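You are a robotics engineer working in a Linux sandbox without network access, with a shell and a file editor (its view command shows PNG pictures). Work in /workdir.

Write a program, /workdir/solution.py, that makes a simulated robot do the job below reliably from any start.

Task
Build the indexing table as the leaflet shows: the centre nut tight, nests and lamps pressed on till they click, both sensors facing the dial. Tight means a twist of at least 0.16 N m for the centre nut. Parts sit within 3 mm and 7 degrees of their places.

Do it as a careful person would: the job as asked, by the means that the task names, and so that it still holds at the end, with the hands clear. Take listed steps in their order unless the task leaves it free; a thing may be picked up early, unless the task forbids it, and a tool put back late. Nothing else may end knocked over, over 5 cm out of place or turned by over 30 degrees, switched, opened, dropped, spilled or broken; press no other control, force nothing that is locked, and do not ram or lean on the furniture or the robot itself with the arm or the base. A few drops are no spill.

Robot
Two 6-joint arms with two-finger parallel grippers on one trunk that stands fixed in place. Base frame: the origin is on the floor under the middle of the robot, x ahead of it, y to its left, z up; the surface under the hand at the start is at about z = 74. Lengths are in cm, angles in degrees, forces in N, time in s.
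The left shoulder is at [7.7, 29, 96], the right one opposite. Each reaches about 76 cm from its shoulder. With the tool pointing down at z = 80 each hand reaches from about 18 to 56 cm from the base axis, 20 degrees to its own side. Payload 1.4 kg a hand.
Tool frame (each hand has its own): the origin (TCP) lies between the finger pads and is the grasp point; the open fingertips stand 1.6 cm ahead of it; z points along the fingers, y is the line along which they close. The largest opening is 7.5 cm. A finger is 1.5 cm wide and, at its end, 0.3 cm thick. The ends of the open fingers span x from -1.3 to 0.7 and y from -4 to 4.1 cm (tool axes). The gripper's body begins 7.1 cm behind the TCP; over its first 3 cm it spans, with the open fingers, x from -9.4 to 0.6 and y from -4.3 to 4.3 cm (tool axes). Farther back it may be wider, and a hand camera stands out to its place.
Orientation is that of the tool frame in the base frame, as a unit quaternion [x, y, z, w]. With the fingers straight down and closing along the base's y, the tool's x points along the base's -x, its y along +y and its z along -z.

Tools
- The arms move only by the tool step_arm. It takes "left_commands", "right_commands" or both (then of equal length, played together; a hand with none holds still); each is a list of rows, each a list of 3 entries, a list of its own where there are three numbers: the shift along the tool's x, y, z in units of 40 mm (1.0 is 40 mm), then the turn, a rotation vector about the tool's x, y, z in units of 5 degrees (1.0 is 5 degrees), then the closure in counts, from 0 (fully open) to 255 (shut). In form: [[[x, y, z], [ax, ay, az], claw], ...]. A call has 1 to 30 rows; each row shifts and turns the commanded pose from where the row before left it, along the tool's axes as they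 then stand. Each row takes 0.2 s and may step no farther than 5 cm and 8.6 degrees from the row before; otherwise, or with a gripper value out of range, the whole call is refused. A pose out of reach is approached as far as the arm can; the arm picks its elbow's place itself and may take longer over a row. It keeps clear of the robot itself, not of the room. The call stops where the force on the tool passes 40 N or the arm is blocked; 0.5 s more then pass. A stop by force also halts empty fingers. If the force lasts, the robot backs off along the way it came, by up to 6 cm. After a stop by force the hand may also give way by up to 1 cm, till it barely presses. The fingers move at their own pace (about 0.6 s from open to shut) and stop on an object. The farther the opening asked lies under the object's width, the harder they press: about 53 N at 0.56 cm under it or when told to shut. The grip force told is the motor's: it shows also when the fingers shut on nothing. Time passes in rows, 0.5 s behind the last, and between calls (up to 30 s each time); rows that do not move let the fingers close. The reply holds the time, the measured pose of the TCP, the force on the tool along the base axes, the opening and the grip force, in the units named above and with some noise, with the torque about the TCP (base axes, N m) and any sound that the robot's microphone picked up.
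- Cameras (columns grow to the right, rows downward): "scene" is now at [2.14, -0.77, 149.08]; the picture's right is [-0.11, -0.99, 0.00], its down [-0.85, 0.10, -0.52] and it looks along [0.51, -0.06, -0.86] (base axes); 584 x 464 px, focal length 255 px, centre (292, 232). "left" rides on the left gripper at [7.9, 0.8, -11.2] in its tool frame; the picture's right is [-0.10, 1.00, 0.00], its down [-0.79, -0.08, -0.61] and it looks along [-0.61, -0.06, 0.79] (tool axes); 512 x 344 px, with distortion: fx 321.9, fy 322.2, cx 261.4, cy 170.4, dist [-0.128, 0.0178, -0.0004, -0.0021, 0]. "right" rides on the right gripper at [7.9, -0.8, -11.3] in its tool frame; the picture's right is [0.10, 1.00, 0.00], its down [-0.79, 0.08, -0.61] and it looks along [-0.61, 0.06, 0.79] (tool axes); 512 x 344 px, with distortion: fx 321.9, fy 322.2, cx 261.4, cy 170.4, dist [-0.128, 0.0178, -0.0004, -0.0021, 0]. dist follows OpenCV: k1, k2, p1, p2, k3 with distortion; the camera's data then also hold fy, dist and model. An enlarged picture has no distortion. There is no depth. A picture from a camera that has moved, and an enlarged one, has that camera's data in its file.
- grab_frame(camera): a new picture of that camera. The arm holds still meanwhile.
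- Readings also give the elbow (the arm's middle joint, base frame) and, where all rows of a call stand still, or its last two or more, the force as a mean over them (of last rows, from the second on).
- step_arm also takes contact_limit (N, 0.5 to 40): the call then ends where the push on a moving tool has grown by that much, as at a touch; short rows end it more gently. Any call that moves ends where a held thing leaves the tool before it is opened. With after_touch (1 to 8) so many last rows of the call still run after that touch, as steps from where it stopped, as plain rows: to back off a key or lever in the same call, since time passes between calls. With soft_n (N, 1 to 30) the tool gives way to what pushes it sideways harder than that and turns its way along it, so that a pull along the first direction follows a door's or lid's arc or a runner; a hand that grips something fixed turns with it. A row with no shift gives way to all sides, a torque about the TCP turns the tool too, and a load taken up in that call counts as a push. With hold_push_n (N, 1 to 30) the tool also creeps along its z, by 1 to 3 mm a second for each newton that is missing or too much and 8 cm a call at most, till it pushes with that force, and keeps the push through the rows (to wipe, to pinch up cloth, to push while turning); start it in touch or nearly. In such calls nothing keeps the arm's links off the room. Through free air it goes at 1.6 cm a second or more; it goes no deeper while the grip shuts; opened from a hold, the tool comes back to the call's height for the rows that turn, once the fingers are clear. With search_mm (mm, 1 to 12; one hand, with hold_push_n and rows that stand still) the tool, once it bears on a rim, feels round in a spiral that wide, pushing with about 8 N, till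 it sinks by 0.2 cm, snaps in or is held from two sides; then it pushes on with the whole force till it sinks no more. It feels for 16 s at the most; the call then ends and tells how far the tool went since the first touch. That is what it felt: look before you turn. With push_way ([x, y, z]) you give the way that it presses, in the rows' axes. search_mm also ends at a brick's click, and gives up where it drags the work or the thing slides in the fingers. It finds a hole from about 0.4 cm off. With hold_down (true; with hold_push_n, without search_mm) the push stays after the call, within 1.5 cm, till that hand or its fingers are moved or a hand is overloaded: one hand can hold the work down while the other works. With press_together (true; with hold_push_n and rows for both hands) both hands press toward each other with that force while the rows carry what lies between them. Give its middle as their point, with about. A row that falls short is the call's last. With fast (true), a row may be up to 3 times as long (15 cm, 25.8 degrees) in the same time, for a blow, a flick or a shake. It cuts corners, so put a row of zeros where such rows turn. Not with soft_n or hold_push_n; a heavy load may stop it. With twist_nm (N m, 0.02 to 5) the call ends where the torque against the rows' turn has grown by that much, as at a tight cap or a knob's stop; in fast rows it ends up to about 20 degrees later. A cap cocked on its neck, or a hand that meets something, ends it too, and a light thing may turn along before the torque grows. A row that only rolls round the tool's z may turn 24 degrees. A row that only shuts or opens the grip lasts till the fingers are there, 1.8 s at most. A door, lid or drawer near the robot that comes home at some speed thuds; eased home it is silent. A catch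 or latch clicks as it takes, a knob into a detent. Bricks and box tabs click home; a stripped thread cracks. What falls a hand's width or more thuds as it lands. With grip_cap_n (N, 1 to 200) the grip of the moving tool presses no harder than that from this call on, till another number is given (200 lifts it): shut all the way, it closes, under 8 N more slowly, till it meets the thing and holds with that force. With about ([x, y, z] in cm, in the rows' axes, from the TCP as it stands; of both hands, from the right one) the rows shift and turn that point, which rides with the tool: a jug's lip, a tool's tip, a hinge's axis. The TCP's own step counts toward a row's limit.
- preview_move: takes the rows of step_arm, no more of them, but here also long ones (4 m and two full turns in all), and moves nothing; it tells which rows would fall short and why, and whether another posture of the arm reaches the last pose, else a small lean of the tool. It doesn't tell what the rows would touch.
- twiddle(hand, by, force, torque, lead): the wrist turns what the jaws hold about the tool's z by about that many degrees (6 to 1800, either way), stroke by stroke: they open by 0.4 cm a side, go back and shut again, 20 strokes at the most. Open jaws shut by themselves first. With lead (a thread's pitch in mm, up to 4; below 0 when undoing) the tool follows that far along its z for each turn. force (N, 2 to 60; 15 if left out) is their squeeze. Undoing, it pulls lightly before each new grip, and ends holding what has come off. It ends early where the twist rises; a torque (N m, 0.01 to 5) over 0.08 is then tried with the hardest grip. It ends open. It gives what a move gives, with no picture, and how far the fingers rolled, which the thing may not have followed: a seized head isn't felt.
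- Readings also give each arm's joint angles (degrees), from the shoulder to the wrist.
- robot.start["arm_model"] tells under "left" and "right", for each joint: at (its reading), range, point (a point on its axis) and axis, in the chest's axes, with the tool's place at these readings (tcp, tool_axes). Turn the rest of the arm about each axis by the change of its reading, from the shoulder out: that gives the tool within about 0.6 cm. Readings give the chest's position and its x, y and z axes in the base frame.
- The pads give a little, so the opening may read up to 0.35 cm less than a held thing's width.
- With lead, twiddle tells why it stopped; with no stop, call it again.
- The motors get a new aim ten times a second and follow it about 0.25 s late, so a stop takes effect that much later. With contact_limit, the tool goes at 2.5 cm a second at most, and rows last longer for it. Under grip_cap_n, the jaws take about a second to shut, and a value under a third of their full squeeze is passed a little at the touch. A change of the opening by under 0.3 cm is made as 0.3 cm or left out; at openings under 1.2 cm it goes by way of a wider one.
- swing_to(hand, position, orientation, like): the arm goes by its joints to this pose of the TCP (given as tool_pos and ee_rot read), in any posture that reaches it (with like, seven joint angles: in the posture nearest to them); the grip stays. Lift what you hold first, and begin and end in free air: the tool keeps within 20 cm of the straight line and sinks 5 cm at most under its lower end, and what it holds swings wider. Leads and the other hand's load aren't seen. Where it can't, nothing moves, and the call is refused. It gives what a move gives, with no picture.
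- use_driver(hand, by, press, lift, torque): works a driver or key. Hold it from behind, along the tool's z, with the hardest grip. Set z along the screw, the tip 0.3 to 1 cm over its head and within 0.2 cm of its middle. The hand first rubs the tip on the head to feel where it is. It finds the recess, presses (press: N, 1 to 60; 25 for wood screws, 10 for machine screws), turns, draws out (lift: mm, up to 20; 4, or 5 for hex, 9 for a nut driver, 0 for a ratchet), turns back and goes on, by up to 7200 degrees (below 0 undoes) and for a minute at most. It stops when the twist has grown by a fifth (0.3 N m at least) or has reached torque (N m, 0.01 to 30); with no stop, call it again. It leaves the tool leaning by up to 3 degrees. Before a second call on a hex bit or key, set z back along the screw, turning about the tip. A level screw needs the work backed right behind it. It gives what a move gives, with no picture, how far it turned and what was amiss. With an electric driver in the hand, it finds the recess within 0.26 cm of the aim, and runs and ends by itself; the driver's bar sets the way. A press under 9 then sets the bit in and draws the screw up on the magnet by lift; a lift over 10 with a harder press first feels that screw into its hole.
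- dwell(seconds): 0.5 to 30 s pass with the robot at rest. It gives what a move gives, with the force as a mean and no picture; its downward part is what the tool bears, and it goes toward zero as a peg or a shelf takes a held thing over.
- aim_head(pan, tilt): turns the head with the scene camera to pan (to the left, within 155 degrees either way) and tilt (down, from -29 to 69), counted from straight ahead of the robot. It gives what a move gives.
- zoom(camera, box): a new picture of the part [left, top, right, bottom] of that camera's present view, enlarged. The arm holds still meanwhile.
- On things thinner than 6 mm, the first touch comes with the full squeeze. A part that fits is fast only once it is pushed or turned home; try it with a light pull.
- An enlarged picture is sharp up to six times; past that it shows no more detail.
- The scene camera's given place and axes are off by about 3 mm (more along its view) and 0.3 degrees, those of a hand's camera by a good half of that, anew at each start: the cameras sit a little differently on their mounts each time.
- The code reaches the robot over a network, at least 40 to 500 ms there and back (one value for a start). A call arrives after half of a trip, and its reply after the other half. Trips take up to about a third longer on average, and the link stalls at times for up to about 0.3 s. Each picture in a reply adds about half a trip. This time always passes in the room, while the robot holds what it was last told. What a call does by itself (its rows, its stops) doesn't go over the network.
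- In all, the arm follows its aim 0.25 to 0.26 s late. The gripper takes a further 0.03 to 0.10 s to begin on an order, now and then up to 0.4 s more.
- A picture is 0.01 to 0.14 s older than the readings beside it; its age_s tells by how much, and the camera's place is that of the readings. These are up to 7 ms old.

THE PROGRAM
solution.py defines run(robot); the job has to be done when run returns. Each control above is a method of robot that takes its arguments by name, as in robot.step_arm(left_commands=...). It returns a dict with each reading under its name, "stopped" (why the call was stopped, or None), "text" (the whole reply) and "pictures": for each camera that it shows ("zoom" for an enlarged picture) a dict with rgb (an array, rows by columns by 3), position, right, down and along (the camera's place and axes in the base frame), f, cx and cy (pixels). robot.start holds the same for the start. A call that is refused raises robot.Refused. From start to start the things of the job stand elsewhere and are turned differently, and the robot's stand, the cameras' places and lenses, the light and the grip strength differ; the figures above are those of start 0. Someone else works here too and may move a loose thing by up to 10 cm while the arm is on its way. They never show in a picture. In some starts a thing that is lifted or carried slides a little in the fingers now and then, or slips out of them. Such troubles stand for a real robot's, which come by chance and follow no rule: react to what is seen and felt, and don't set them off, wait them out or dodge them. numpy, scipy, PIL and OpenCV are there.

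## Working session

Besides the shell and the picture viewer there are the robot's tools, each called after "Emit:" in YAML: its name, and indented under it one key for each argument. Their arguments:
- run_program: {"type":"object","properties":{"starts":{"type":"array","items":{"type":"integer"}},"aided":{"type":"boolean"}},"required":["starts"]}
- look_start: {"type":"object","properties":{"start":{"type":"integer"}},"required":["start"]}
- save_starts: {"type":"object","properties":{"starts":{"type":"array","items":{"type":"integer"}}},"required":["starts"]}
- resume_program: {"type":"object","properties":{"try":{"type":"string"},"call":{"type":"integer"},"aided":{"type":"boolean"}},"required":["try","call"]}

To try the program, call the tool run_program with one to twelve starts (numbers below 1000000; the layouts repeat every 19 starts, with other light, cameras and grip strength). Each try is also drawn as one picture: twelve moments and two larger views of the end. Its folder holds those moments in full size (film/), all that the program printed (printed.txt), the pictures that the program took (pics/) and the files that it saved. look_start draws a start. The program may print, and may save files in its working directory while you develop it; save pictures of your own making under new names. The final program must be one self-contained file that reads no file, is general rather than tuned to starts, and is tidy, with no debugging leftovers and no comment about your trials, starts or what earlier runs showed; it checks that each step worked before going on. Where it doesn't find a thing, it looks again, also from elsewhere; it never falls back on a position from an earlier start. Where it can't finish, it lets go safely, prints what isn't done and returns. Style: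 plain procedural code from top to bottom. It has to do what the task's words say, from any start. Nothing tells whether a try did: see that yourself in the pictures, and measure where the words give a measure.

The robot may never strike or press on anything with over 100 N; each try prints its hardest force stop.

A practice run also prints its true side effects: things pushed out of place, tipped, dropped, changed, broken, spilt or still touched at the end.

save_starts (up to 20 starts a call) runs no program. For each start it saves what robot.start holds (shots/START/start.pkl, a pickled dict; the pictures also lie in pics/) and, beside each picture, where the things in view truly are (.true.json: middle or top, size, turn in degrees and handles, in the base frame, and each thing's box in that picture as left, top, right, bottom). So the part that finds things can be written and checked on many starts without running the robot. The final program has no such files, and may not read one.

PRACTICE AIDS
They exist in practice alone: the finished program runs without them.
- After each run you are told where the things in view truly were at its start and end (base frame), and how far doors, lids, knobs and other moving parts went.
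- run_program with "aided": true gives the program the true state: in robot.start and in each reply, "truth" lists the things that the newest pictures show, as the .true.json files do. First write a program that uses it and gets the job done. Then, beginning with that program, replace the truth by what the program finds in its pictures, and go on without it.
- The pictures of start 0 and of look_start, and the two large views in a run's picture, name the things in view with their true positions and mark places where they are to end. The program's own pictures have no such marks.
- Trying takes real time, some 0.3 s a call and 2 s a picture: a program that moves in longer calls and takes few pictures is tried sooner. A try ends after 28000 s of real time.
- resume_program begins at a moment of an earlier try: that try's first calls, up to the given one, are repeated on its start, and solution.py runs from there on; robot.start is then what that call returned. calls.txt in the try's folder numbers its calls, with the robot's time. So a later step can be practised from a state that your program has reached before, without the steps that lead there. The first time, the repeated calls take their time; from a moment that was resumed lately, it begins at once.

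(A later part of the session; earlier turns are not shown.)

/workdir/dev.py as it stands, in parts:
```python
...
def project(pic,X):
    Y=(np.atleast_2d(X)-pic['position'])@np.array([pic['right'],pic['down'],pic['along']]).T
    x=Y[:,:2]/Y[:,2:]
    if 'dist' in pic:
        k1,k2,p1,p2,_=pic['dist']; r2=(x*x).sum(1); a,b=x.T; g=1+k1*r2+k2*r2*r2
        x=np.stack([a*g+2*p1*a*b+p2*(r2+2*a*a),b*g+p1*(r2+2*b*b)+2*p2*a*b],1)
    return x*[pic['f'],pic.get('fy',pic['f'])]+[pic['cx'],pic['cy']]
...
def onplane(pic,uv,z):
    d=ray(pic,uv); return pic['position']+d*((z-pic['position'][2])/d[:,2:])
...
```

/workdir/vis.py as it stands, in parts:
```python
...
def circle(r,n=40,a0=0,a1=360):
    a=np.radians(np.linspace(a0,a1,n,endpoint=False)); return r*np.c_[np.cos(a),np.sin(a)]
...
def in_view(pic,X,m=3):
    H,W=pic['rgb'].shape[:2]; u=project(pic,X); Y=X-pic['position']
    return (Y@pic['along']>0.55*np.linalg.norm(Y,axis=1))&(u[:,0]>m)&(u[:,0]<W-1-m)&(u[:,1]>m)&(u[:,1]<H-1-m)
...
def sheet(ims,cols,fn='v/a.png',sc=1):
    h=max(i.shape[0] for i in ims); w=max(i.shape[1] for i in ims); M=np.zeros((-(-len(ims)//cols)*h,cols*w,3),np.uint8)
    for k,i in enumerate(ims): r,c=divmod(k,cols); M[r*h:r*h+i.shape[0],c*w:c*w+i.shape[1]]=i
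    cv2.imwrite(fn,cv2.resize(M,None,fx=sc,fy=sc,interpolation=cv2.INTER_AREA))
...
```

View /workdir/v/a.png

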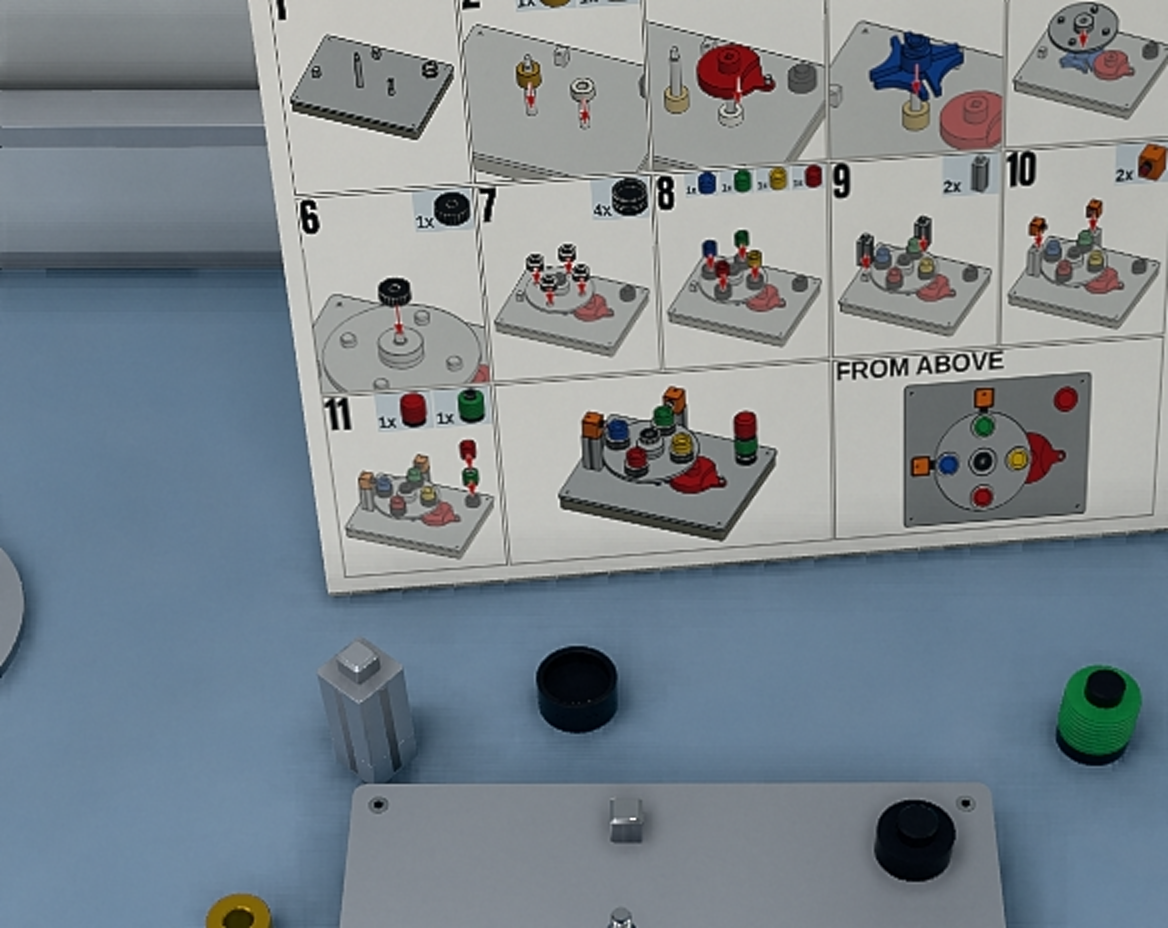

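```bash
cd /workdir && cat a2.py && cat a4.py && cat e2.py
```

```text
from a1 import *
B.update(pw=28.3,pd=21.25)
m=make_base(B); data=[]; ims=[]
for s,c in((14,(47.3,10.87)),(3,(47.2,5.3)),(7,(47,0.74))):
    P=pickle.load(open(f'runs/006_start{s}/pics.pkl','rb')); T=flat(c[0]-1.5,c[1]+2,76.4)
    pic=[p for p in P if p['tag']=='scall'][0]; T,q,r=fit(pic,m,T,[1,1,.01,.01,.01,3],(10,6,4,3))
    cal=[p for p in P if p['tag']=='cal']
    for h in SIDE:
        ps=[p for p in cal if p['cam']==h]
        mx=np.percentile([p['rgb'].max(2) for p in ps],85,axis=0); mask=cv2.dilate((mx<85).astype('uint8'),np.ones((9,9)))>0
        for pic in ps:
            pic['mask']=mask; best=None
            C=cam_frame(pic)
            for roll in(-6,-3,0,3,6):
                T1=C@frame(R=rot('z',roll))@inv(C)@T
                X,D,k=samples(pic,m,T1); u,n=image_lines(pic,apply(T1,X),D@T1[:3,:3].T); sh,sc=best_shift(pic,u,n,45)
                T1=C@frame(R=rot('y',np.degrees(sh[0]/340))@rot('x',-np.degrees(sh[1]/340)))@inv(C)@T1
                T1,q,r=fit(pic,m,T1,[2,2,2,5,5,5],(12,8,5,3,3,2))
                if best is None or q>best[1]: best=(T1,q,r)
            T1,q,r=best
            tool=frame(*pose(pic['r'],h)); true=T@inv(T1)@tool; E=inv(tool)@true
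            data.append(dict(s=s,h=h,pic=pic,T1=T1,T=T,q=q,read=tool,true=true))
            if s==7 and h=='left' or q<0.4: print(s,h,round(q,2),round(r,2),E[:3,3],rv(E[:3,:3]),ik(h,tool[:3,3],tool[:3,:3])[0].round())
            pic.pop('oriented')
pickle.dump(data,open('cal.pkl','wb'))
sheet([draw(d['pic'],[(m,d['T1'])]) for d in data[::16]][:6],3)
from vis import *
from scipy.optimize import least_squares
data=pickle.load(open('cal2.pkl','rb'))
for s in(14,3,7):
  for h in SIDE:
    ds=[d for d in data if d['s']==s and d['h']==h]
    Q=np.array([ik(h,d['read'][:3,3],d['read'][:3,:3])[0] for d in ds]); QC=np.array([ik(h,*d['cmd'])[0] for d in ds])
    S=np.sign(np.diff(np.r_[QC[:1],QC],axis=0))
    def res(x,mode):
        out=[]
        for d,q,sg in zip(ds,Q,S):
            qq=q+x[:6]+(sg*x[18:24] if mode>0 else 0)
            if mode>1: 
                p,R=fk(h,q); rr=np.hypot(p[0]-6,p[1]-30*SIDE[h]); qq=qq+x[24:30]*np.array([0,rr-45,rr-26.4*np.sin(np.radians(q[1]))-25,(rr-26.4*np.sin(np.radians(q[1]))-25.2*np.sin(np.radians(q[1]+q[2]-BEND))),q[4]/3,0])/10
            T=nudge(np.eye(4),np.r_[x[6:9],0,0,x[11]])@frame(*fk(h,qq))@nudge(np.eye(4),x[12:18])
            E=inv(T)@d['true']; out.append(np.r_[E[:3,3]/0.05,rv(E[:3,:3])/0.15])
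        return np.r_[np.ravel(out),x[:6]/3,x[6:9]/.7,x[9:12]/.3,x[12:15]/.15,x[15:18]/.2,x[18:30]/1]
    for mode in(0,1,2):
        r=least_squares(res,np.zeros(30),args=(mode,),loss='soft_l1'); e=r.fun[:6*len(ds)].reshape(-1,6).std(0)*np.r_[[.05]*3,[.15]*3]
        print(s,h,mode,'rms',e.round(3),'off',r.x[:6],*(('w',r.x[6:9],'cam',r.x[12:18]) if mode==0 else ('bl',r.x[18:24]) if mode==1 else ('g',r.x[24:30])))
    print('   lag',np.median((QC-Q)*S,0)[:],'bias',np.mean(QC-Q-S*np.median((QC-Q)*S,0),0))
def run(robot):
    D=Dev(robot); rng=np.random.default_rng(1)
    D.go('left',[22,48,100],DOWN); D.go('right',[22,-48,100],DOWN)
    robot.aim_head(pan=0,tilt=60)
    sc=D.grab('scene','full')
    rgb=sc['rgb'].astype(float); 
    # crude plate finder: grey region
    ys,xs=np.mgrid[0:464,0:584]; P=onplane(sc,np.c_[xs.ravel(),ys.ravel()],76.5).reshape(464,584,3)
    g=(np.abs(rgb[...,2]-rgb[...,0])<0.13*rgb[...,2])&(rgb[...,2]>80)&(P[...,0]>30)&(P[...,0]<62)&(abs(P[...,1])<30)
    g=cv2.morphologyEx(g.astype('uint8'),cv2.MORPH_OPEN,np.ones((7,7)))
    n,lab,st,_=cv2.connectedComponentsWithStats(g); k=1+np.argmax(st[1:,4])
    (cx,cy),(w,hh),a=cv2.minAreaRect(P[lab==k][:,:2].astype('float32')); D.log(cx,cy,w,hh,a)
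    C=np.array([cx,cy,76.5])
    for dx,dy in((-5,-7),(-5,7),(5,-7),(5,7)): D.zoom('scene',box_at(sc,C+[dx,dy,0],6),'sc')
    D.zoom('scene',box_at(sc,C,3.5),'scall')
    for h in SIDE:
        k=0
        while k<22:
            yaw=rng.uniform(-100,40)*SIDE[h]; tilt=rng.uniform(-5,35); dist=rng.uniform(22,32)
            R=rot('z',yaw)@rot('y',-tilt)@DOWN@rot('x',rng.uniform(-8,8))
            d=R@np.array([-0.42,0,0.9]); cam=C+np.r_[rng.uniform(-4,4,2),0]-d*dist
            p=cam-R@[7.9,0.8*SIDE[h],-11.2]; q,dd=ik(h,p,R)
            if dd>50.5 or p[2]<86 or cam[2]<88 or abs(q[3])>85 or abs(q[5])>112 or p[0]>cx+6: continue
            k+=1
            D.go(h,p,R); pic=D.grab(h,'cal'); pic['cmd']=(p,R)
        D.go(h,[22,48*SIDE[h],100],DOWN)
    D.save()
```

```bash
cd /workdir && cat > t1.py <<'E'
from vis import *
import glob
ims=[]
for s in (1,5,9,12):
    d=glob.glob(f'runs/0[01][09]_start{s}')[0]
    P=pickle.load(open(d+'/pics.pkl','rb'))
    xs=np.arange(88,15,-.2); ys=np.arange(75,-75,-.2)
    G=np.stack(np.broadcast_arrays(xs[:,None],ys[None],74.),-1)
    im=np.zeros(G.shape,np.uint8)
    for p in P:
        if p['tag']=='leaf': continue
        u=project(p,G.reshape(-1,3)).reshape(*G.shape[:2],2).astype(np.float32)
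        ok=(u[...,0]>0)&(u[...,0]<583)&(u[...,1]>0)&(u[...,1]<463)
        im[ok]=cv2.remap(cv2.GaussianBlur(p['rgb'],(0,0),.8),u[...,0],u[...,1],cv2.INTER_LINEAR)[ok]
    ims.append(im[:,:,::-1])
sheet(ims,2)
E
python3 t1.py
```

```text
(no output)
```

View /workdir/v/a.png

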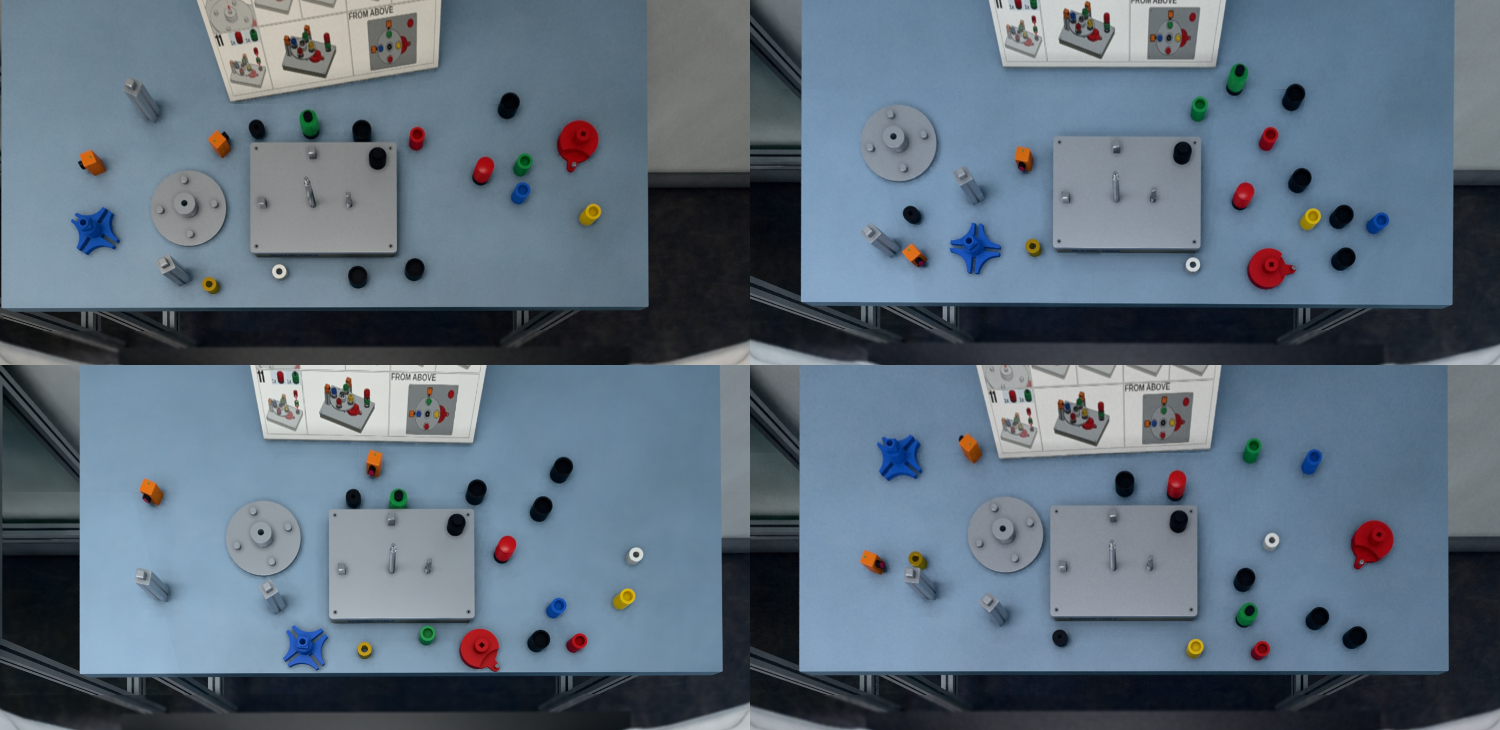

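```bash
cd /workdir && cat > t2.py <<'E'
from vis import *
import glob,collections
st=collections.defaultdict(list)
for s in range(19):
    d=glob.glob(f'runs/0[01][09]_start{s}')[0]
    P=pickle.load(open(d+'/pics.pkl','rb')); tr=pickle.load(open(d+'/truth.pkl','rb'))
    tiles=[p for p in P if p['tag']=='tile']
    if s==0:
        for p in P[:4]: print(p['position'],p['right'],p['along'],p['f'],p['cx'],p['cy'],p.keys())
    allp=np.vstack([p['rgb'][::4,::4].reshape(-1,3)[(lambda X:(X[:,0]>30)&(X[:,0]<70)&(abs(X[:,1])<55))(onplane(p,np.mgrid[0:464:4,0:584:4][::-1].reshape(2,-1).T,74))] for p in tiles])
    tab=np.median(allp,0); print(s,tab,end=' ; ')
    for t in tr:
        c=np.array(t['centre']); top=t['foot_top_z'][1]
        off={'drive crank':(0,1.4,2.5),'star wheel':(0,.8,2.),'dial plate':(0,.6,3.5),'sensor post':(0,6.25,1.1),'light sensor':(0,2.8,.6),'dial nest':(0,1.5,1.),'centre nut':(0,1.6,1)}.get(t['name'],(0,top-74,1.15))
        X=np.c_[c[:2]+circle(off[2],12),np.full(12,74+off[1])]
        for p in tiles:
            if in_view(p,X).all():
                u=project(p,X).round().astype(int); st[t['name']].append(np.median(p['rgb'][u[:,1],u[:,0]],0)/tab*[110,140,170]); break
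for k,v in st.items():
    v=np.array(v); print(k,len(v),v.min(0).round(),np.median(v,0).round(),v.max(0).round())
E
python3 t2.py
```

```text
[  2.3  -0.  149.2] [-0. -1.  0.] [ 0.53 -0.   -0.85] 255.3 292.0 232.0 dict_keys(['position', 'right', 'down', 'along', 'f', 'cx', 'cy', 'age_s', 'rgb', 'cam', 'tag', 'r'])
[  2.3  -0.  149.2] [-0. -1.  0.] [ 0.53 -0.   -0.85] 1021.1 1008.0 312.0 dict_keys(['position', 'right', 'down', 'along', 'f', 'cx', 'cy', 'age_s', 'rgb', 'cam', 'tag', 'r'])
[  2.3  -0.  149.2] [-0. -1.  0.] [ 0.53 -0.   -0.85] 1021.1 1008.0 144.0 dict_keys(['position', 'right', 'down', 'along', 'f', 'cx', 'cy', 'age_s', 'rgb', 'cam', 'tag', 'r'])
[  2.3  -0.  149.2] [-0. -1.  0.] [ 0.53 -0.   -0.85] 1021.1 532.0 312.0 dict_keys(['position', 'right', 'down', 'along', 'f', 'cx', 'cy', 'age_s', 'rgb', 'cam', 'tag', 'r'])
0 [106. 128. 147.] ; 1 [107. 125. 136.] ; 2 [130. 144. 156.] ; 3 [133. 157. 175.] ; 4 [137. 161. 174.] ; 5 [108. 132. 153.] ; 6 [121. 135. 144.] ; 7 [143. 169. 184.] ; 8 [122. 140. 151.] ; 9 [125. 149. 166.] ; 10 [103. 122. 137.] ; 11 [106. 129. 142.] ; 12 [108. 130. 150.] ; 13 [ 95. 121. 143.] ; 14 [111. 134. 148.] ; 15 [114. 141. 162.] ; 16 [135. 159. 172.] ; 17 [111. 128. 142.] ; 18 [104. 123. 144.] ; short bush 19 [ 86. 117. 148.] [198. 215. 225.] [222. 239. 254.]
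tall bush 19 [95. 92.  6.] [137. 121.  23.] [167. 143.  70.]
drive crank 19 [113.   3.  11.] [141.  12.  19.] [156.  23.  31.]
star wheel 19 [  6.  53. 140.] [ 18.  68. 162.] [ 30.  80. 175.]
dial plate 19 [121. 138. 155.] [129. 146. 165.] [144. 159. 177.]
red workpiece 19 [90.  6. 20.] [127.  17.  26.] [152.  63.  82.]
yellow workpiece 19 [132. 119.   1.] [159. 138.  19.] [205. 184.  58.]
green workpiece 19 [ 6. 84. 53.] [ 22. 115.  70.] [ 38. 138.  81.]
blue workpiece 19 [  2.  52. 133.] [ 17.  71. 148.] [ 28.  83. 181.]
sensor post 38 [100. 118. 131.] [123. 143. 166.] [166. 183. 210.]
light sensor 38 [103.  47.  17.] [206. 111.  25.] [230. 118.  51.]
centre nut 19 [ 8. 11. 18.] [16. 22. 31.] [26. 38. 52.]
dial nest 38 [0. 3. 7.] [ 4.  7. 13.] [17. 18. 24.]
```

```bash
cd /workdir && mkdir -p src && cat > src/1_geometry.py <<'E'
"""Builds the indexing table of the leaflet with two arms and three cameras.

The head camera finds the base plate and the loose parts. Each arm is calibrated against the
base plate with its own camera. Every part is then measured on the bench, in the fingers and on
its seat by fitting a model of its edges to the hand camera's pictures.

Lengths are in cm and angles in degrees. A pose is a 4 x 4 matrix in the base frame.
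"""
import cv2
import numpy as np
from scipy.optimize import least_squares
from scipy.spatial import ConvexHull
from scipy.spatial.transform import Rotation

cv2.setNumThreads(1)


# ---------------------------------------------------------------- geometry

def rot(axis, degrees):
    """Rotation about x, y or z; a list of angles gives a stack of matrices."""
    angle = np.radians(np.asarray(degrees, float))
    i, j = {"x": (1, 2), "y": (2, 0), "z": (0, 1)}[axis]
    R = np.tile(np.eye(3), angle.shape + (1, 1))
    R[..., i, i] = R[..., j, j] = np.cos(angle)
    R[..., j, i] = np.sin(angle)
    R[..., i, j] = -np.sin(angle)
    return R


def frame(place=(0, 0, 0), R=np.eye(3)):
    T = np.tile(np.eye(4), np.broadcast_shapes(np.shape(place)[:-1], R.shape[:-2]) + (1, 1))
    T[..., :3, :3] = R
    T[..., :3, 3] = place
    return T


def flat(x=0, y=0, z=0, yaw=0):
    return frame((x, y, z), rot("z", yaw))


def raised(T, height):
    return flat(z=height) @ T


def apply(T, points):
    return np.asarray(points, float) @ T[:3, :3].T + T[:3, 3]


def inv(T):
    return np.linalg.inv(T)


def nudged(T, step):
    """The pose after a shift and a rotation vector along its own axes."""
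    return T @ frame(step[:3], Rotation.from_rotvec(np.radians(step[3:])).as_matrix())


def step_to(A, B):
    """The shift and rotation vector along the axes of A that lead to B."""
    E = inv(A) @ B
    return np.r_[E[:3, 3], np.degrees(Rotation.from_matrix(E[:3, :3]).as_rotvec())]


def yaw_of(T):
    return np.degrees(np.arctan2(T[1, 0], T[0, 0]))


def lean_of(T):
    return np.degrees(np.arccos(np.clip(T[2, 2], -1, 1)))


def wrapped(angle, period=360):
    return (angle + period / 2) % period - period / 2


def norm(vector):
    return np.linalg.norm(vector, axis=-1)

E
cat > src/2_shapes.py <<'E'

# ---------------------------------------------------------------- shapes of the things

BENCH_Z = 74.0
PLATE_HEIGHT = 2.4
PLATE_Z = BENCH_Z + PLATE_HEIGHT


def arc(centre, radius, start, end, count):
    angle = np.radians(np.linspace(start, end, count))
    return np.add(centre, radius * np.c_[np.cos(angle), np.sin(angle)])


def rectangle(width, depth):
    return np.array([[1, -1], [1, 1], [-1, 1], [-1, -1]]) * [width / 2, depth / 2]


def prism(outline, z0, z1, colour, pose=np.eye(4), lines="tfs", convex=True):
    """A prism; lines tells which edges show: those of its top, foot and sides."""
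    side = np.roll(outline, -1, 0) - outline
    along = side / norm(side)[:, None]
    normal = along[:, ::-1] * [1, -1]
    counts = np.clip(np.round(norm(side) / 0.35), 1, 30).astype(int)
    owner = np.repeat(np.arange(len(outline)), counts)
    share = np.concatenate([(np.arange(n) + 0.5) / n for n in counts])
    planes = np.r_[np.c_[normal, np.zeros(len(normal)), -(normal * outline).sum(1)],
                   [[0, 0, 1, -z1], [0, 0, -1, z0]]]
    corners = np.array([np.c_[outline, np.full(len(outline), z)] for z in (z0, z1)])
    return dict(outline=outline, normal=normal, corners=corners, z=(z0, z1), colour=colour,
                points=outline[owner] + side[owner] * share[:, None], along=along[owner],
                owner=owner, pose=pose, lines=lines, planes=planes if convex and z1 > z0 else None)


def cylinder(diameter, z0, z1, colour, pose=np.eye(4), lines="tfs"):
    sides = int(np.clip(8 * diameter, 16, 72))
    outline = arc((0, 0), diameter / 2 / np.cos(np.pi / sides), 0, 360, sides + 1)[:-1]
    return dict(prism(outline, z0, z1, colour, pose, lines), radius=diameter / 2)


def block(width, z0, z1, colour, pose=np.eye(4), lines="tfs"):
    return prism(rectangle(width, width), z0, z1, colour, pose, lines)


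def hole(diameter, z, pose=np.eye(4)):
    return cylinder(diameter, z, z, None, pose, "t")


def placed(model, T):
    return [dict(solid, pose=T @ solid["pose"]) for solid in model]


def cut_angle(radius, other, apart=7.0):
    """Half the angle of the arc that another circle cuts from a circle."""
    return np.degrees(np.arccos((apart ** 2 + radius ** 2 - other ** 2) / (2 * apart * radius)))


def base_model():
    middle = flat(1.5, -2)
    model = [prism(rectangle(21.4, 28.4), -0.6, 0, "grey", middle, "t"),
             prism(rectangle(20.8, 27.8), -PLATE_HEIGHT, -0.6, None, middle, "")]
    model += [hole(0.9, 0, middle @ flat(x, y)) for x, y in rectangle(19, 26)]
    model += [cylinder(1.2, 0, 6.5, None), cylinder(0.75, 6.5, 7.7, None, lines="ts"),
              cylinder(1.2, 0, 1.25, None, flat(0, -7)), block(0.85, 1.25, 3.3, None, flat(0, -7), "ts"),
              block(1.4, 0, 1.5, None, flat(9.6, 0)), block(1.4, 0, 1.5, None, flat(0, 9.6)),
              cylinder(3.4, 0, 1.4, "black", flat(8.5, -12.5)),
              cylinder(1.8, 1.4, 2.1, "black", flat(8.5, -12.5), "ts")]
    return model


def crank_model():
    bite, rim = cut_angle(5.08, 3.75), cut_angle(3.75, 5.08)
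    disc = np.r_[arc((0, 0), 3.75, rim, 360 - rim, 48)[:-1], arc((7, 0), 5.08, 180 + bite, 180 - bite, 14)[:-1]]
    return [cylinder(7.5, 0, 0.6, "red", lines="f"), cylinder(1.55, 0, 0.6, "red", flat(4.95, 0)),
            prism(rectangle(2, 1.55), 0, 0.6, "red", flat(3.95, 0), ""),
            prism(disc, 0.6, 1.4, "red", lines="t", convex=False), cylinder(0.75, 0.6, 1.45, None, flat(4.95, 0)),
            cylinder(2.55, 1.4, 2.8, "red"), block(0.89, 2.8, 2.8, None, lines="t")]


def star_model():
    bite = cut_angle(3.87, 4.95)
    slot = np.array([[4.93, -0.43], [1.9, -0.43], [1.9, 0.43], [4.93, 0.43]]) @ rot("z", 45)[:2, :2].T
    quarter = np.r_[arc((7, 0), 3.87, 180 + bite, 180 - bite, 14), slot]
    outline = np.vstack([quarter @ rot("z", turn)[:2, :2].T for turn in (0, 90, 180, 270)])
    return [prism(outline, 0, 0.8, "blue", lines="t", convex=False), cylinder(3.2, 0.8, 2.55, "blue"),
            block(2.2, 2.55, 3.3, "blue"), cylinder(1.8, 3.3, 3.6, "blue", lines="ts"), hole(1.24, 3.6)]


def dial_model():
    pegs = [cylinder(1.38, 0.6, 1.2, "grey", flat(yaw=turn) @ flat(5.33)) for turn in (0, 90, 180, 270)]
    return [cylinder(14.8, 0, 0.6, "grey"), *pegs, cylinder(4.15, 0.6, 2.2, "grey"), hole(1.24, 2.2)]


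def sensor_model():
    lens = frame((0, 0, 1.9), rot("y", 90))
    return [block(2.6, 0, 2.8, "orange"), cylinder(1.4, 1.3, 2.23, "black", lens)]


def lamp_model(colour, top):
    return [cylinder(3.3, 0, 1.04, "black", lines="fs"), cylinder(3.45, 1.04, 3.27, colour, lines=top),
            cylinder(1.75, 3.27, 4.0, "black") if "t" in top else cylinder(2.6, 3.27, 3.8, colour, lines="")]


def ring_model(diameter, height, bore, colour):
    return [cylinder(diameter, 0, height, colour), hole(bore, height)]


BASE = base_model()

# turn: the angle after which the part looks the same again (0: it is round)
# width: across the part where it is gripped; tips: height of the fingertips over its foot
# flats: the angle between the ways in which the jaws can take it (0: any way)
KINDS = {
    "dial": dict(model=dial_model(), turn=90, width=4.15, tips=0.95, flats=0),
    "crank": dict(model=crank_model(), turn=360, width=2.55, tips=1.65, flats=0),
    "star wheel": dict(model=star_model(), turn=90, width=3.2, tips=1.15, flats=0),
    "post": dict(model=[block(2.8, 0, 6.25, "grey"), block(1.38, 6.25, 7.2, "grey")],
                 turn=90, width=2.8, tips=4.3, flats=90),
    "sensor": dict(model=sensor_model(), turn=360, width=2.6, tips=0.8, flats=180),
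    "green lamp": dict(model=lamp_model("green", "tfs"), turn=0, width=3.45, tips=1.3, flats=0),
    "red lamp": dict(model=lamp_model("red", "fs"), turn=0, width=3.45, tips=1.2, flats=0),
    "nest": dict(model=[cylinder(3.8, 0, 1.9, "black")], turn=0, width=3.8, tips=0.45, flats=0),
    "nut": dict(model=ring_model(3.0, 1.6, 0.88, "black"), turn=0, width=3.0, tips=0.4, flats=0),
    "tall bush": dict(model=ring_model(2.8, 1.8, 1.25, "yellow"), turn=0, width=2.8, tips=0.45, flats=0),
    "short bush": dict(model=ring_model(2.8, 1.2, 1.25, "white"), turn=0, width=2.8, tips=0.3, flats=0),
}
for shade in ("blue", "green", "yellow", "red"):
    KINDS[shade + " workpiece"] = dict(model=ring_model(3.0, 2.4, 2.0, shade), turn=0, width=3.0, tips=1.3, flats=0)

E
cat > src/3_vision.py <<'E'

# ---------------------------------------------------------------- fitting models to pictures

COLOURS = ("red", "orange", "yellow", "green", "blue", "black", "white", "grey", "bench")
BENCH_RGB = np.array([124.0, 140.0, 150.0])


def as_view(picture, gain=1.0):
    """A picture with its camera as a pose, its colours scaled by gain."""
    axes = np.array([picture["right"], picture["down"], picture["along"]], float).T
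    return dict(rgb=(np.asarray(picture["rgb"]) * gain).astype(np.float32), f=picture["f"],
                centre=np.array([picture["cx"], picture["cy"]], float),
                pose=frame(picture["position"], Rotation.from_matrix(axes).as_matrix()))


def project(view, points):
    local = apply(inv(view["pose"]), points)
    return local[..., :2] / np.maximum(local[..., 2:], 0.5) * view["f"] + view["centre"]


def on_plane(view, pixels, z):
    pixels = np.asarray(pixels, float)
    rays = np.concatenate([(pixels - view["centre"]) / view["f"], np.ones(pixels.shape[:-1] + (1,))], -1)
    rays = rays @ view["pose"][:3, :3].T
    return view["pose"][:3, 3] + rays * (z - view["pose"][2, 3]) / np.minimum(rays[..., 2:], -1e-3)


def inside(view, pixels, margin=3):
    size = np.array(view["rgb"].shape[1::-1])
    return ((pixels > margin) & (pixels < size - 1 - margin)).all(-1)


def model_edges(model, eye):
    """Points and directions along the edges that face the eye."""
    points, ways = [np.zeros((0, 3))], [np.zeros((0, 3))]
    for solid in model:
        seen_from = apply(inv(solid["pose"]), eye)
        z0, z1 = solid["z"]
        facing = ((seen_from[:2] - solid["outline"]) * solid["normal"]).sum(1) > 0
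        found = []
        for line, z, face_shows in (("t", z1, seen_from[2] > z1), ("f", z0, seen_from[2] < z0)):
            if line in solid["lines"]:
                shows = (facing[solid["owner"]] & (z1 > z0)) | face_shows
                found.append((solid["points"][shows], np.full(shows.sum(), z),
                              np.c_[solid["along"][shows], np.zeros(shows.sum())]))
        if "s" in solid["lines"]:
            corners = solid["outline"][facing | np.roll(facing, 1)]
            if "radius" in solid and len(corners):
                middle = np.degrees(np.arctan2(seen_from[1], seen_from[0]))
                half = np.degrees(np.arccos(min(1, solid["radius"] / norm(seen_from[:2]))))
                corners = arc((0, 0), solid["radius"], middle - half, middle + half, 2)
            count = int(np.clip((z1 - z0) / 0.3, 2, 12))
            heights = np.tile(z0 + (z1 - z0) * (np.arange(count) + 0.5) / count, len(corners))
            found.append((np.repeat(corners, count, 0), heights, np.tile([0, 0, 1.0], (len(heights), 1))))
        for xy, z, way in found:
            points.append(apply(solid["pose"], np.c_[xy, z]))
            ways.append(way @ solid["pose"][:3, :3].T)
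    return np.vstack(points), np.vstack(ways)


def hidden(points, eye, solids, grow):
    """Which points lie behind one of the convex solids, grown by so much."""
    behind = np.zeros(len(points), bool)
    for solid in solids:
        if solid["planes"] is None:
            continue
        planes = solid["planes"] @ inv(solid["pose"])
        near = points @ planes[:, :3].T + planes[:, 3] - grow
        far = planes[:, :3] @ eye + planes[:, 3] - grow
        crossing = near / np.where(np.abs(near - far) < 1e-9, 1e-9, near - far)
        enter = np.where((near > 0) & (far <= 0), crossing, 0).max(1)
        leave = np.where((near <= 0) & (far > 0), crossing, 1).min(1)
        behind |= (enter < leave) & ~((near > 0) & (far > 0)).any(1)
    return behind


def visible_edges(view, model, T, blockers):
    """Edge points of the model (in its own frame), their pixels and their normals in the picture."""
    eye = apply(inv(T), view["pose"][:3, 3])
    points, ways = model_edges(model, eye)
    keep = inside(view, project(view, apply(T, points)))
    points, ways = points[keep], ways[keep]
    keep = ~hidden(points, eye, model, -0.03) & ~hidden(apply(T, points), view["pose"][:3, 3], blockers, 0.08)
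    points, ways = points[keep], ways[keep]
    pixels = project(view, apply(T, points))
    along = project(view, apply(T, points + 0.01 * ways)) - pixels
    return points, pixels, along[:, ::-1] * [1, -1] / (norm(along)[:, None] + 1e-12)


def edge_offsets(view, pixels, normals, reach):
    """How far along each normal the nearest clear edge lies, and how much it counts."""
    if "soft" not in view:
        view["soft"] = cv2.GaussianBlur(view["rgb"], (0, 0), 0.8)
    steps = np.arange(-reach - 2, reach + 3)
    profile = 0
    for aside in (-1.5, 0, 1.5):
        spots = pixels[:, None] + steps[:, None] * normals[:, None] + aside * normals[:, None, ::-1] * [1, -1]
        profile = profile + cv2.remap(view["soft"], spots.astype(np.float32), None, cv2.INTER_LINEAR,
                                      borderMode=cv2.BORDER_REPLICATE) / 3
    slope = norm(profile[:, 2:] - profile[:, :-2]) / 2
    before, here, after, steps = slope[:, :-2], slope[:, 1:-1], slope[:, 2:], steps[2:-2]
    peaks = (here >= before) & (here > after) & (here > 1.5)
    score = peaks * here / (here + 12) * np.exp(-(steps / reach) ** 2)
    best = np.arange(len(pixels)), score.argmax(1)
    before, here, after, found = before[best], here[best], after[best], peaks[best]
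    offsets = steps[best[1]] + found * 0.5 * (before - after) / np.minimum(before - 2 * here + after, -1e-6)
    return offsets, found * here / (here + 6)


def fit(view, model, T, spread, blockers=(), reaches=(6, 4, 3, 2)):
    """Refines a pose that is known to within spread (three shifts, three turns, in its own axes).

    Gives the pose, the share of the model's edges that the picture bears out, and the
    information matrix of the picture.
    """
    prior, firmness = T, np.asarray(spread, float) ** -2
    for reach in reaches:
        points, pixels, normals = visible_edges(view, model, T, blockers)
        if len(points) < 10:
            return dict(pose=prior, share=0.0, info=np.zeros((6, 6)), count=0)
        offsets, weights = edge_offsets(view, pixels, normals, reach)
        J = np.array([((project(view, apply(nudged(T, 1e-3 * axis), points)) - pixels) * normals).sum(1)
                      for axis in np.eye(6)]).T / 1e-3
        step = np.zeros(6)
        for scale in np.maximum(reach / np.array([1, 2, 4, 5]), 0.7):
            trust = weights / (1 + ((offsets - J @ step) / scale) ** 2) ** 2 / (2 * scale) ** 2
            info = J.T @ (trust[:, None] * J)
            step = np.linalg.solve(info + np.diag(firmness), J.T @ (trust * offsets) - firmness * step_to(prior, T))
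        T = nudged(T, step)
    share = np.mean((weights > 0) & (np.abs(offsets - J @ step) < 1.2))
    return dict(pose=T, share=share, info=info, count=len(points))


def colour_classes(rgb):
    """The index in COLOURS of each pixel of a picture that is balanced on the bench."""
    hue, saturation, value = cv2.split(cv2.cvtColor(rgb, cv2.COLOR_RGB2HSV))
    warmth = (rgb[..., 0] + 1) / (rgb[..., 2] + 1)
    vivid = (saturation > 0.5) & (value * saturation > 32)
    tests = [vivid & ((hue < 13) | (hue > 320)), vivid & (hue < 36), vivid & (hue < 80), vivid & (hue < 185),
             vivid, value < 58, (warmth > 0.92) & (value > 188), warmth > 0.91]
    return np.select(tests, range(len(tests)), len(tests)).astype(np.uint8)


def cropped(view, middle, radius, pixels_per_cm):
    """The part of a view round a point, at a given scale, with maps of its edges and colours."""
    scale = pixels_per_cm * norm(middle - view["pose"][:3, 3]) / view["f"]
    half = int(radius * pixels_per_cm * 1.25) + 8
    shift = half - project(view, middle) * scale
    warp = np.c_[scale * np.eye(2), shift]
    size = (2 * half + 1, 2 * half + 1)
    soft = cv2.GaussianBlur(view["rgb"], (0, 0), 0.4 / scale) if scale < 0.5 else view["rgb"]
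    rgb = cv2.warpAffine(soft, warp, size, borderMode=cv2.BORDER_REPLICATE)
    known = cv2.warpAffine(np.ones(view["rgb"].shape[:2], np.uint8), warp, size) > 0
    soft = cv2.GaussianBlur(rgb, (0, 0), 0.7)
    dx, dy = cv2.Sobel(soft, -1, 1, 0) / 8, cv2.Sobel(soft, -1, 0, 1) / 8
    total = np.hypot(norm(dx), norm(dy))
    edges = [(norm(dx * np.cos(a) + dy * np.sin(a)) / (total + 1e-3)) ** 8 * total / (total + 8)
             for a in np.arange(8) * np.pi / 8]
    classes = colour_classes(rgb)
    colours = [(classes == i) for i in range(len(COLOURS))]
    colours[COLOURS.index("grey")] |= colours[COLOURS.index("white")]
    maps = np.array([cv2.GaussianBlur((m * known).astype(np.float32), (0, 0), 0.8) for m in edges + colours])
    return dict(rgb=rgb, maps=maps, known=known, pose=view["pose"], f=view["f"] * scale,
                centre=view["centre"] * scale + shift)


def faces(corners):
    """The foot, the top and the sides of a prism, from its two rings of corners."""
    sides = np.stack([corners[0], np.roll(corners[0], 1, 0), np.roll(corners[1], 1, 0), corners[1]], 1)
    return [corners[0], corners[1], *sides]


def paint(canvas, corners, value, convex):
    corners = np.round(np.clip(corners, -3000, 3000) * 16).astype(np.int32)
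    for polygon in [cv2.convexHull(corners.reshape(-1, 2))] if convex else faces(corners):
        cv2.fillPoly(canvas, [np.ascontiguousarray(polygon)], value, shift=4)


def silhouette(view, model, T):
    """For each pixel 1 + the index of the colour that the model has there; 255 for any, 0 for none."""
    canvas = np.zeros(view["rgb"].shape[:2], np.uint8)
    for solid in model:
        value = COLOURS.index(solid["colour"]) + 1 if solid["colour"] else 255
        paint(canvas, project(view, apply(T @ solid["pose"], solid["corners"])), value, solid["planes"] is not None)
    return canvas


def match(crop, model, T, reach, blockers=()):
    """Slides the model's edges and colours over a crop; gives the best score and the pixel shift."""
    _, pixels, normals = visible_edges(crop, model, T, blockers)
    pixels = np.round(pixels).astype(int)
    keep = crop["known"][pixels[:, 1], pixels[:, 0]]
    if keep.sum() < 10:
        return 0.0, np.zeros(2)
    layers = np.round(np.arctan2(normals[keep, 1], normals[keep, 0]) / np.pi * 8).astype(int) % 8
    groups = [(layers, pixels[keep, 1], pixels[keep, 0], 1.0)]
    labels = silhouette(crop, model, T)
    free = crop["known"] & (silhouette(crop, blockers, np.eye(4)) == 0)
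    rows, columns = np.nonzero((labels > 0) & (labels < 255) & free)
    if len(rows):
        layers = labels[rows, columns].astype(int) + 7
        groups.append((layers, rows, columns, 0.5))
        around = cv2.dilate(labels, np.ones((7, 7), np.uint8)) > 0
        rows, columns = np.nonzero(around & (labels == 0) & free)
        groups.append((np.full(len(rows), np.bincount(layers).argmax()), rows, columns, -0.5))
    padded = np.pad(crop["maps"], ((0, 0), (reach, reach), (reach, reach)))
    windows = np.lib.stride_tricks.sliding_window_view(padded, (2 * reach + 1,) * 2, (1, 2))
    score = 0
    for layers, rows, columns, weight in groups:
        pick = np.linspace(0, len(rows) - 1, min(len(rows), 250)).astype(int)
        score = score + weight * windows[layers[pick], rows[pick], columns[pick]].sum(0) / max(len(pick), 1)
    row, column = np.unravel_index(score.argmax(), score.shape)
    return float(score.max()), np.array([column, row]) - reach


def extent(model):
    """The middle of a model and the radius of a ball round it."""
    corners = np.vstack([apply(solid["pose"], solid["corners"]).reshape(-1, 3) for solid in model])
    middle = (corners.min(0) + corners.max(0)) / 2
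    return middle, norm(corners - middle).max()


def search(view, model, guesses, radius, blockers=(), pixels_per_cm=8):
    """The best of the guessed poses, each slid sideways by up to radius, and its score."""
    middle, size = extent(model)
    crop = cropped(view, guesses[0][:3, 3], norm(middle) + size + radius, pixels_per_cm)
    best, best_score = guesses[0], 0.0
    for T in guesses:
        score, shift = match(crop, model, T, int(radius * pixels_per_cm), blockers)
        if score > best_score:
            point = apply(T, middle)
            best, best_score = frame(on_plane(crop, project(crop, point) + shift, point[2]) - point) @ T, score
    return best, best_score

E
cat > t3.py <<'E'
# leaflet geometry
from vis import *
import glob
ims=[]
for s in (1,5,9,12,3,16):
    d=glob.glob(f'runs/0[01][09]_start{s}')[0]
    P=pickle.load(open(d+'/pics.pkl','rb')); p=P[0]
    g=p['rgb'].astype(float); m=((g[...,0]>g[...,2]*.97)&(g[...,0]>130)).astype('uint8')
    ims.append(cv2.resize(p['rgb'][60:230,170:400,::-1],None,fx=2.5,fy=2.5,interpolation=cv2.INTER_CUBIC))
    print([ (t['cx'],t['cy']) for t in P[1:9]])
sheet(ims,3)
E
python3 t3.py
```

```text
[(976.0, 308.0), (976.0, 156.0), (520.0, 308.0), (520.0, 156.0), (64.0, 308.0), (64.0, 156.0), (-392.0, 308.0), (-392.0, 156.0)]
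[(936.0, 292.0), (936.0, 168.0), (508.0, 292.0), (508.0, 168.0), (80.0, 292.0), (80.0, 168.0), (-344.0, 292.0), (-344.0, 168.0)]
[(1068.0, 332.0), (1068.0, 128.0), (552.0, 332.0), (552.0, 128.0), (36.0, 332.0), (36.0, 128.0), (-480.0, 332.0), (-480.0, 128.0)]
[(928.0, 292.0), (928.0, 172.0), (504.0, 292.0), (504.0, 172.0), (80.0, 292.0), (80.0, 172.0), (-344.0, 292.0), (-344.0, 172.0)]
[(1056.0, 328.0), (1056.0, 132.0), (548.0, 328.0), (548.0, 132.0), (40.0, 328.0), (40.0, 132.0), (-464.0, 328.0), (-464.0, 132.0)]
[(1016.0, 316.0), (1016.0, 144.0), (536.0, 316.0), (536.0, 144.0), (52.0, 316.0), (52.0, 144.0), (-428.0, 316.0), (-428.0, 144.0)]
```

View /workdir/v/a.png

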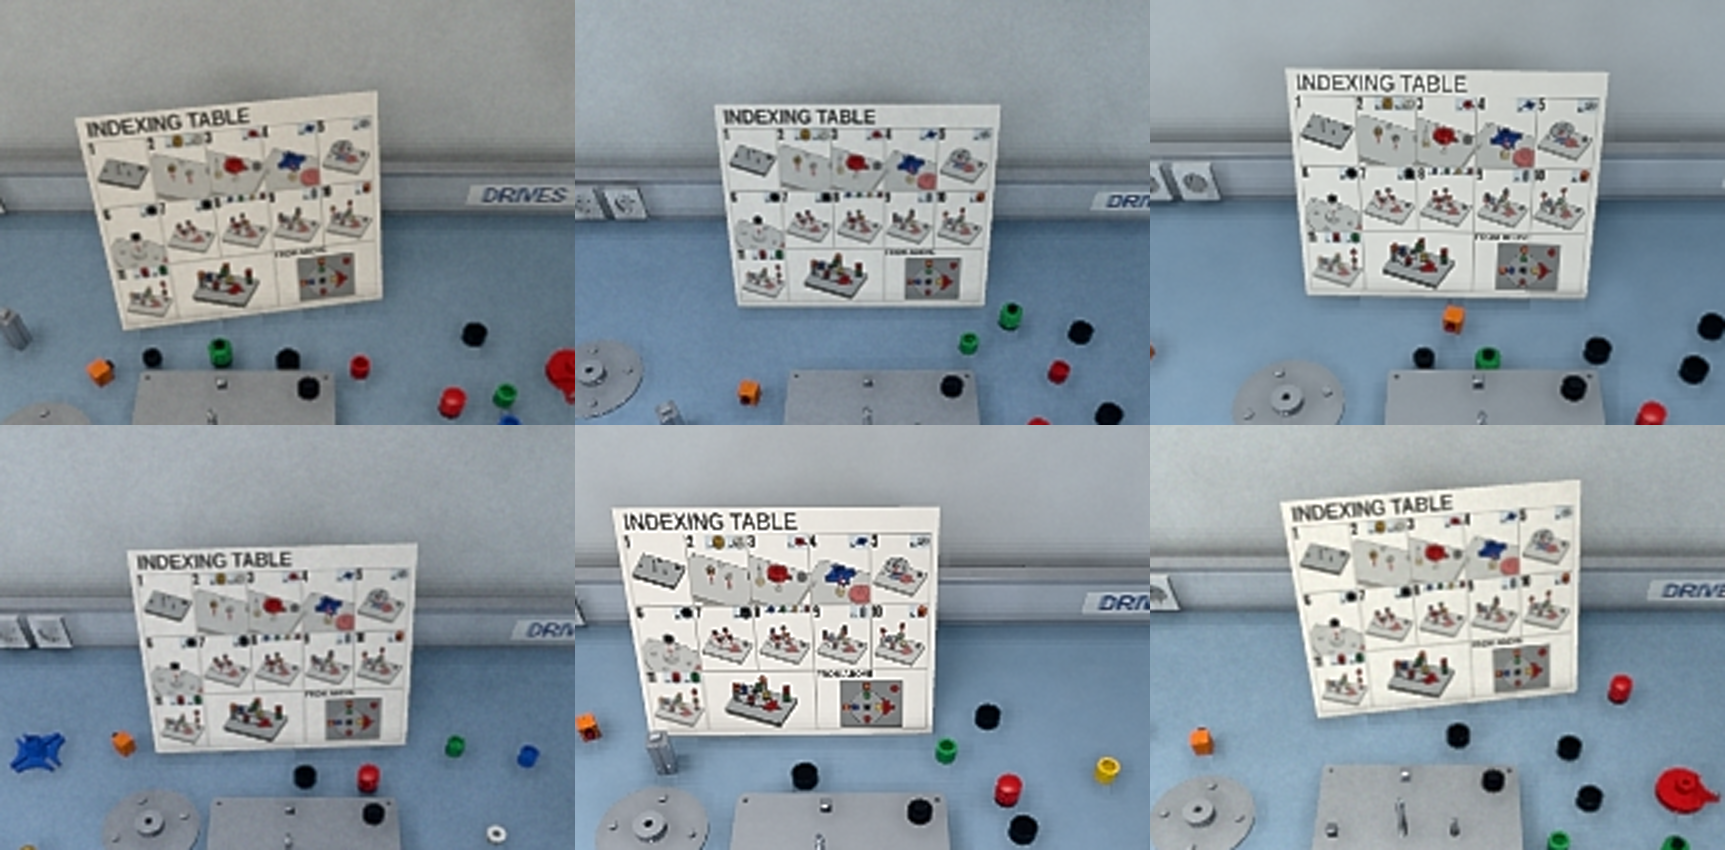

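```bash
cd /workdir && cat > t3.py <<'E'
from vis import *
import glob
from scipy.optimize import least_squares
C={1:[(76,118),(377,91),(382,298),(124,329)],5:[(716-575,105),(1000-575,105),(984-575,305),(738-575,305)],9:[(1286-1150,69),(1608-1150,72),(1586-1150,297),(1307-1150,294)],3:[(613-575,508-425),(939-575,507-425),(933-575,733-425),(647-575,734-425)]}
for s,c in C.items():
    d=glob.glob(f'runs/0[01][09]_start{s}')[0]
    p=pickle.load(open(d+'/pics.pkl','rb'))[0]; u=(np.array(c)+.5)/2.5-.5+[170,60]
    def res(x):
        T=flat(x[0],x[1],74.3,x[2])@frame(R=rot('y',x[3]))
        return (project(p,apply(T,[[0,x[4]/2,x[5]],[0,-x[4]/2,x[5]],[0,-x[4]/2,0],[0,x[4]/2,0]]))-u).ravel()
    r=least_squares(res,[70,0,0,30,40,30]); print(s,r.x,r.fun)
E
python3 t3.py
```

```text
1 [71.2   8.25  9.2  30.53 41.85 29.93] [ 0.03  0.06  0.01 -0.07 -0.02  0.04 -0.03 -0.03]
5 [74.73  3.25 -0.11 31.06 42.3  30.15] [-0.01 -0.   -0.01  0.    0.01  0.    0.01 -0.  ]
9 [72.95  1.44 -0.87 30.92 41.64 29.64] [-0.01  0.04 -0.01 -0.04  0.01  0.04  0.01 -0.04]
3 [70.73 13.51  0.31 33.58 42.64 29.97] [ 0.03  0.02  0.11 -0.03 -0.12 -0.06 -0.03  0.06]
```

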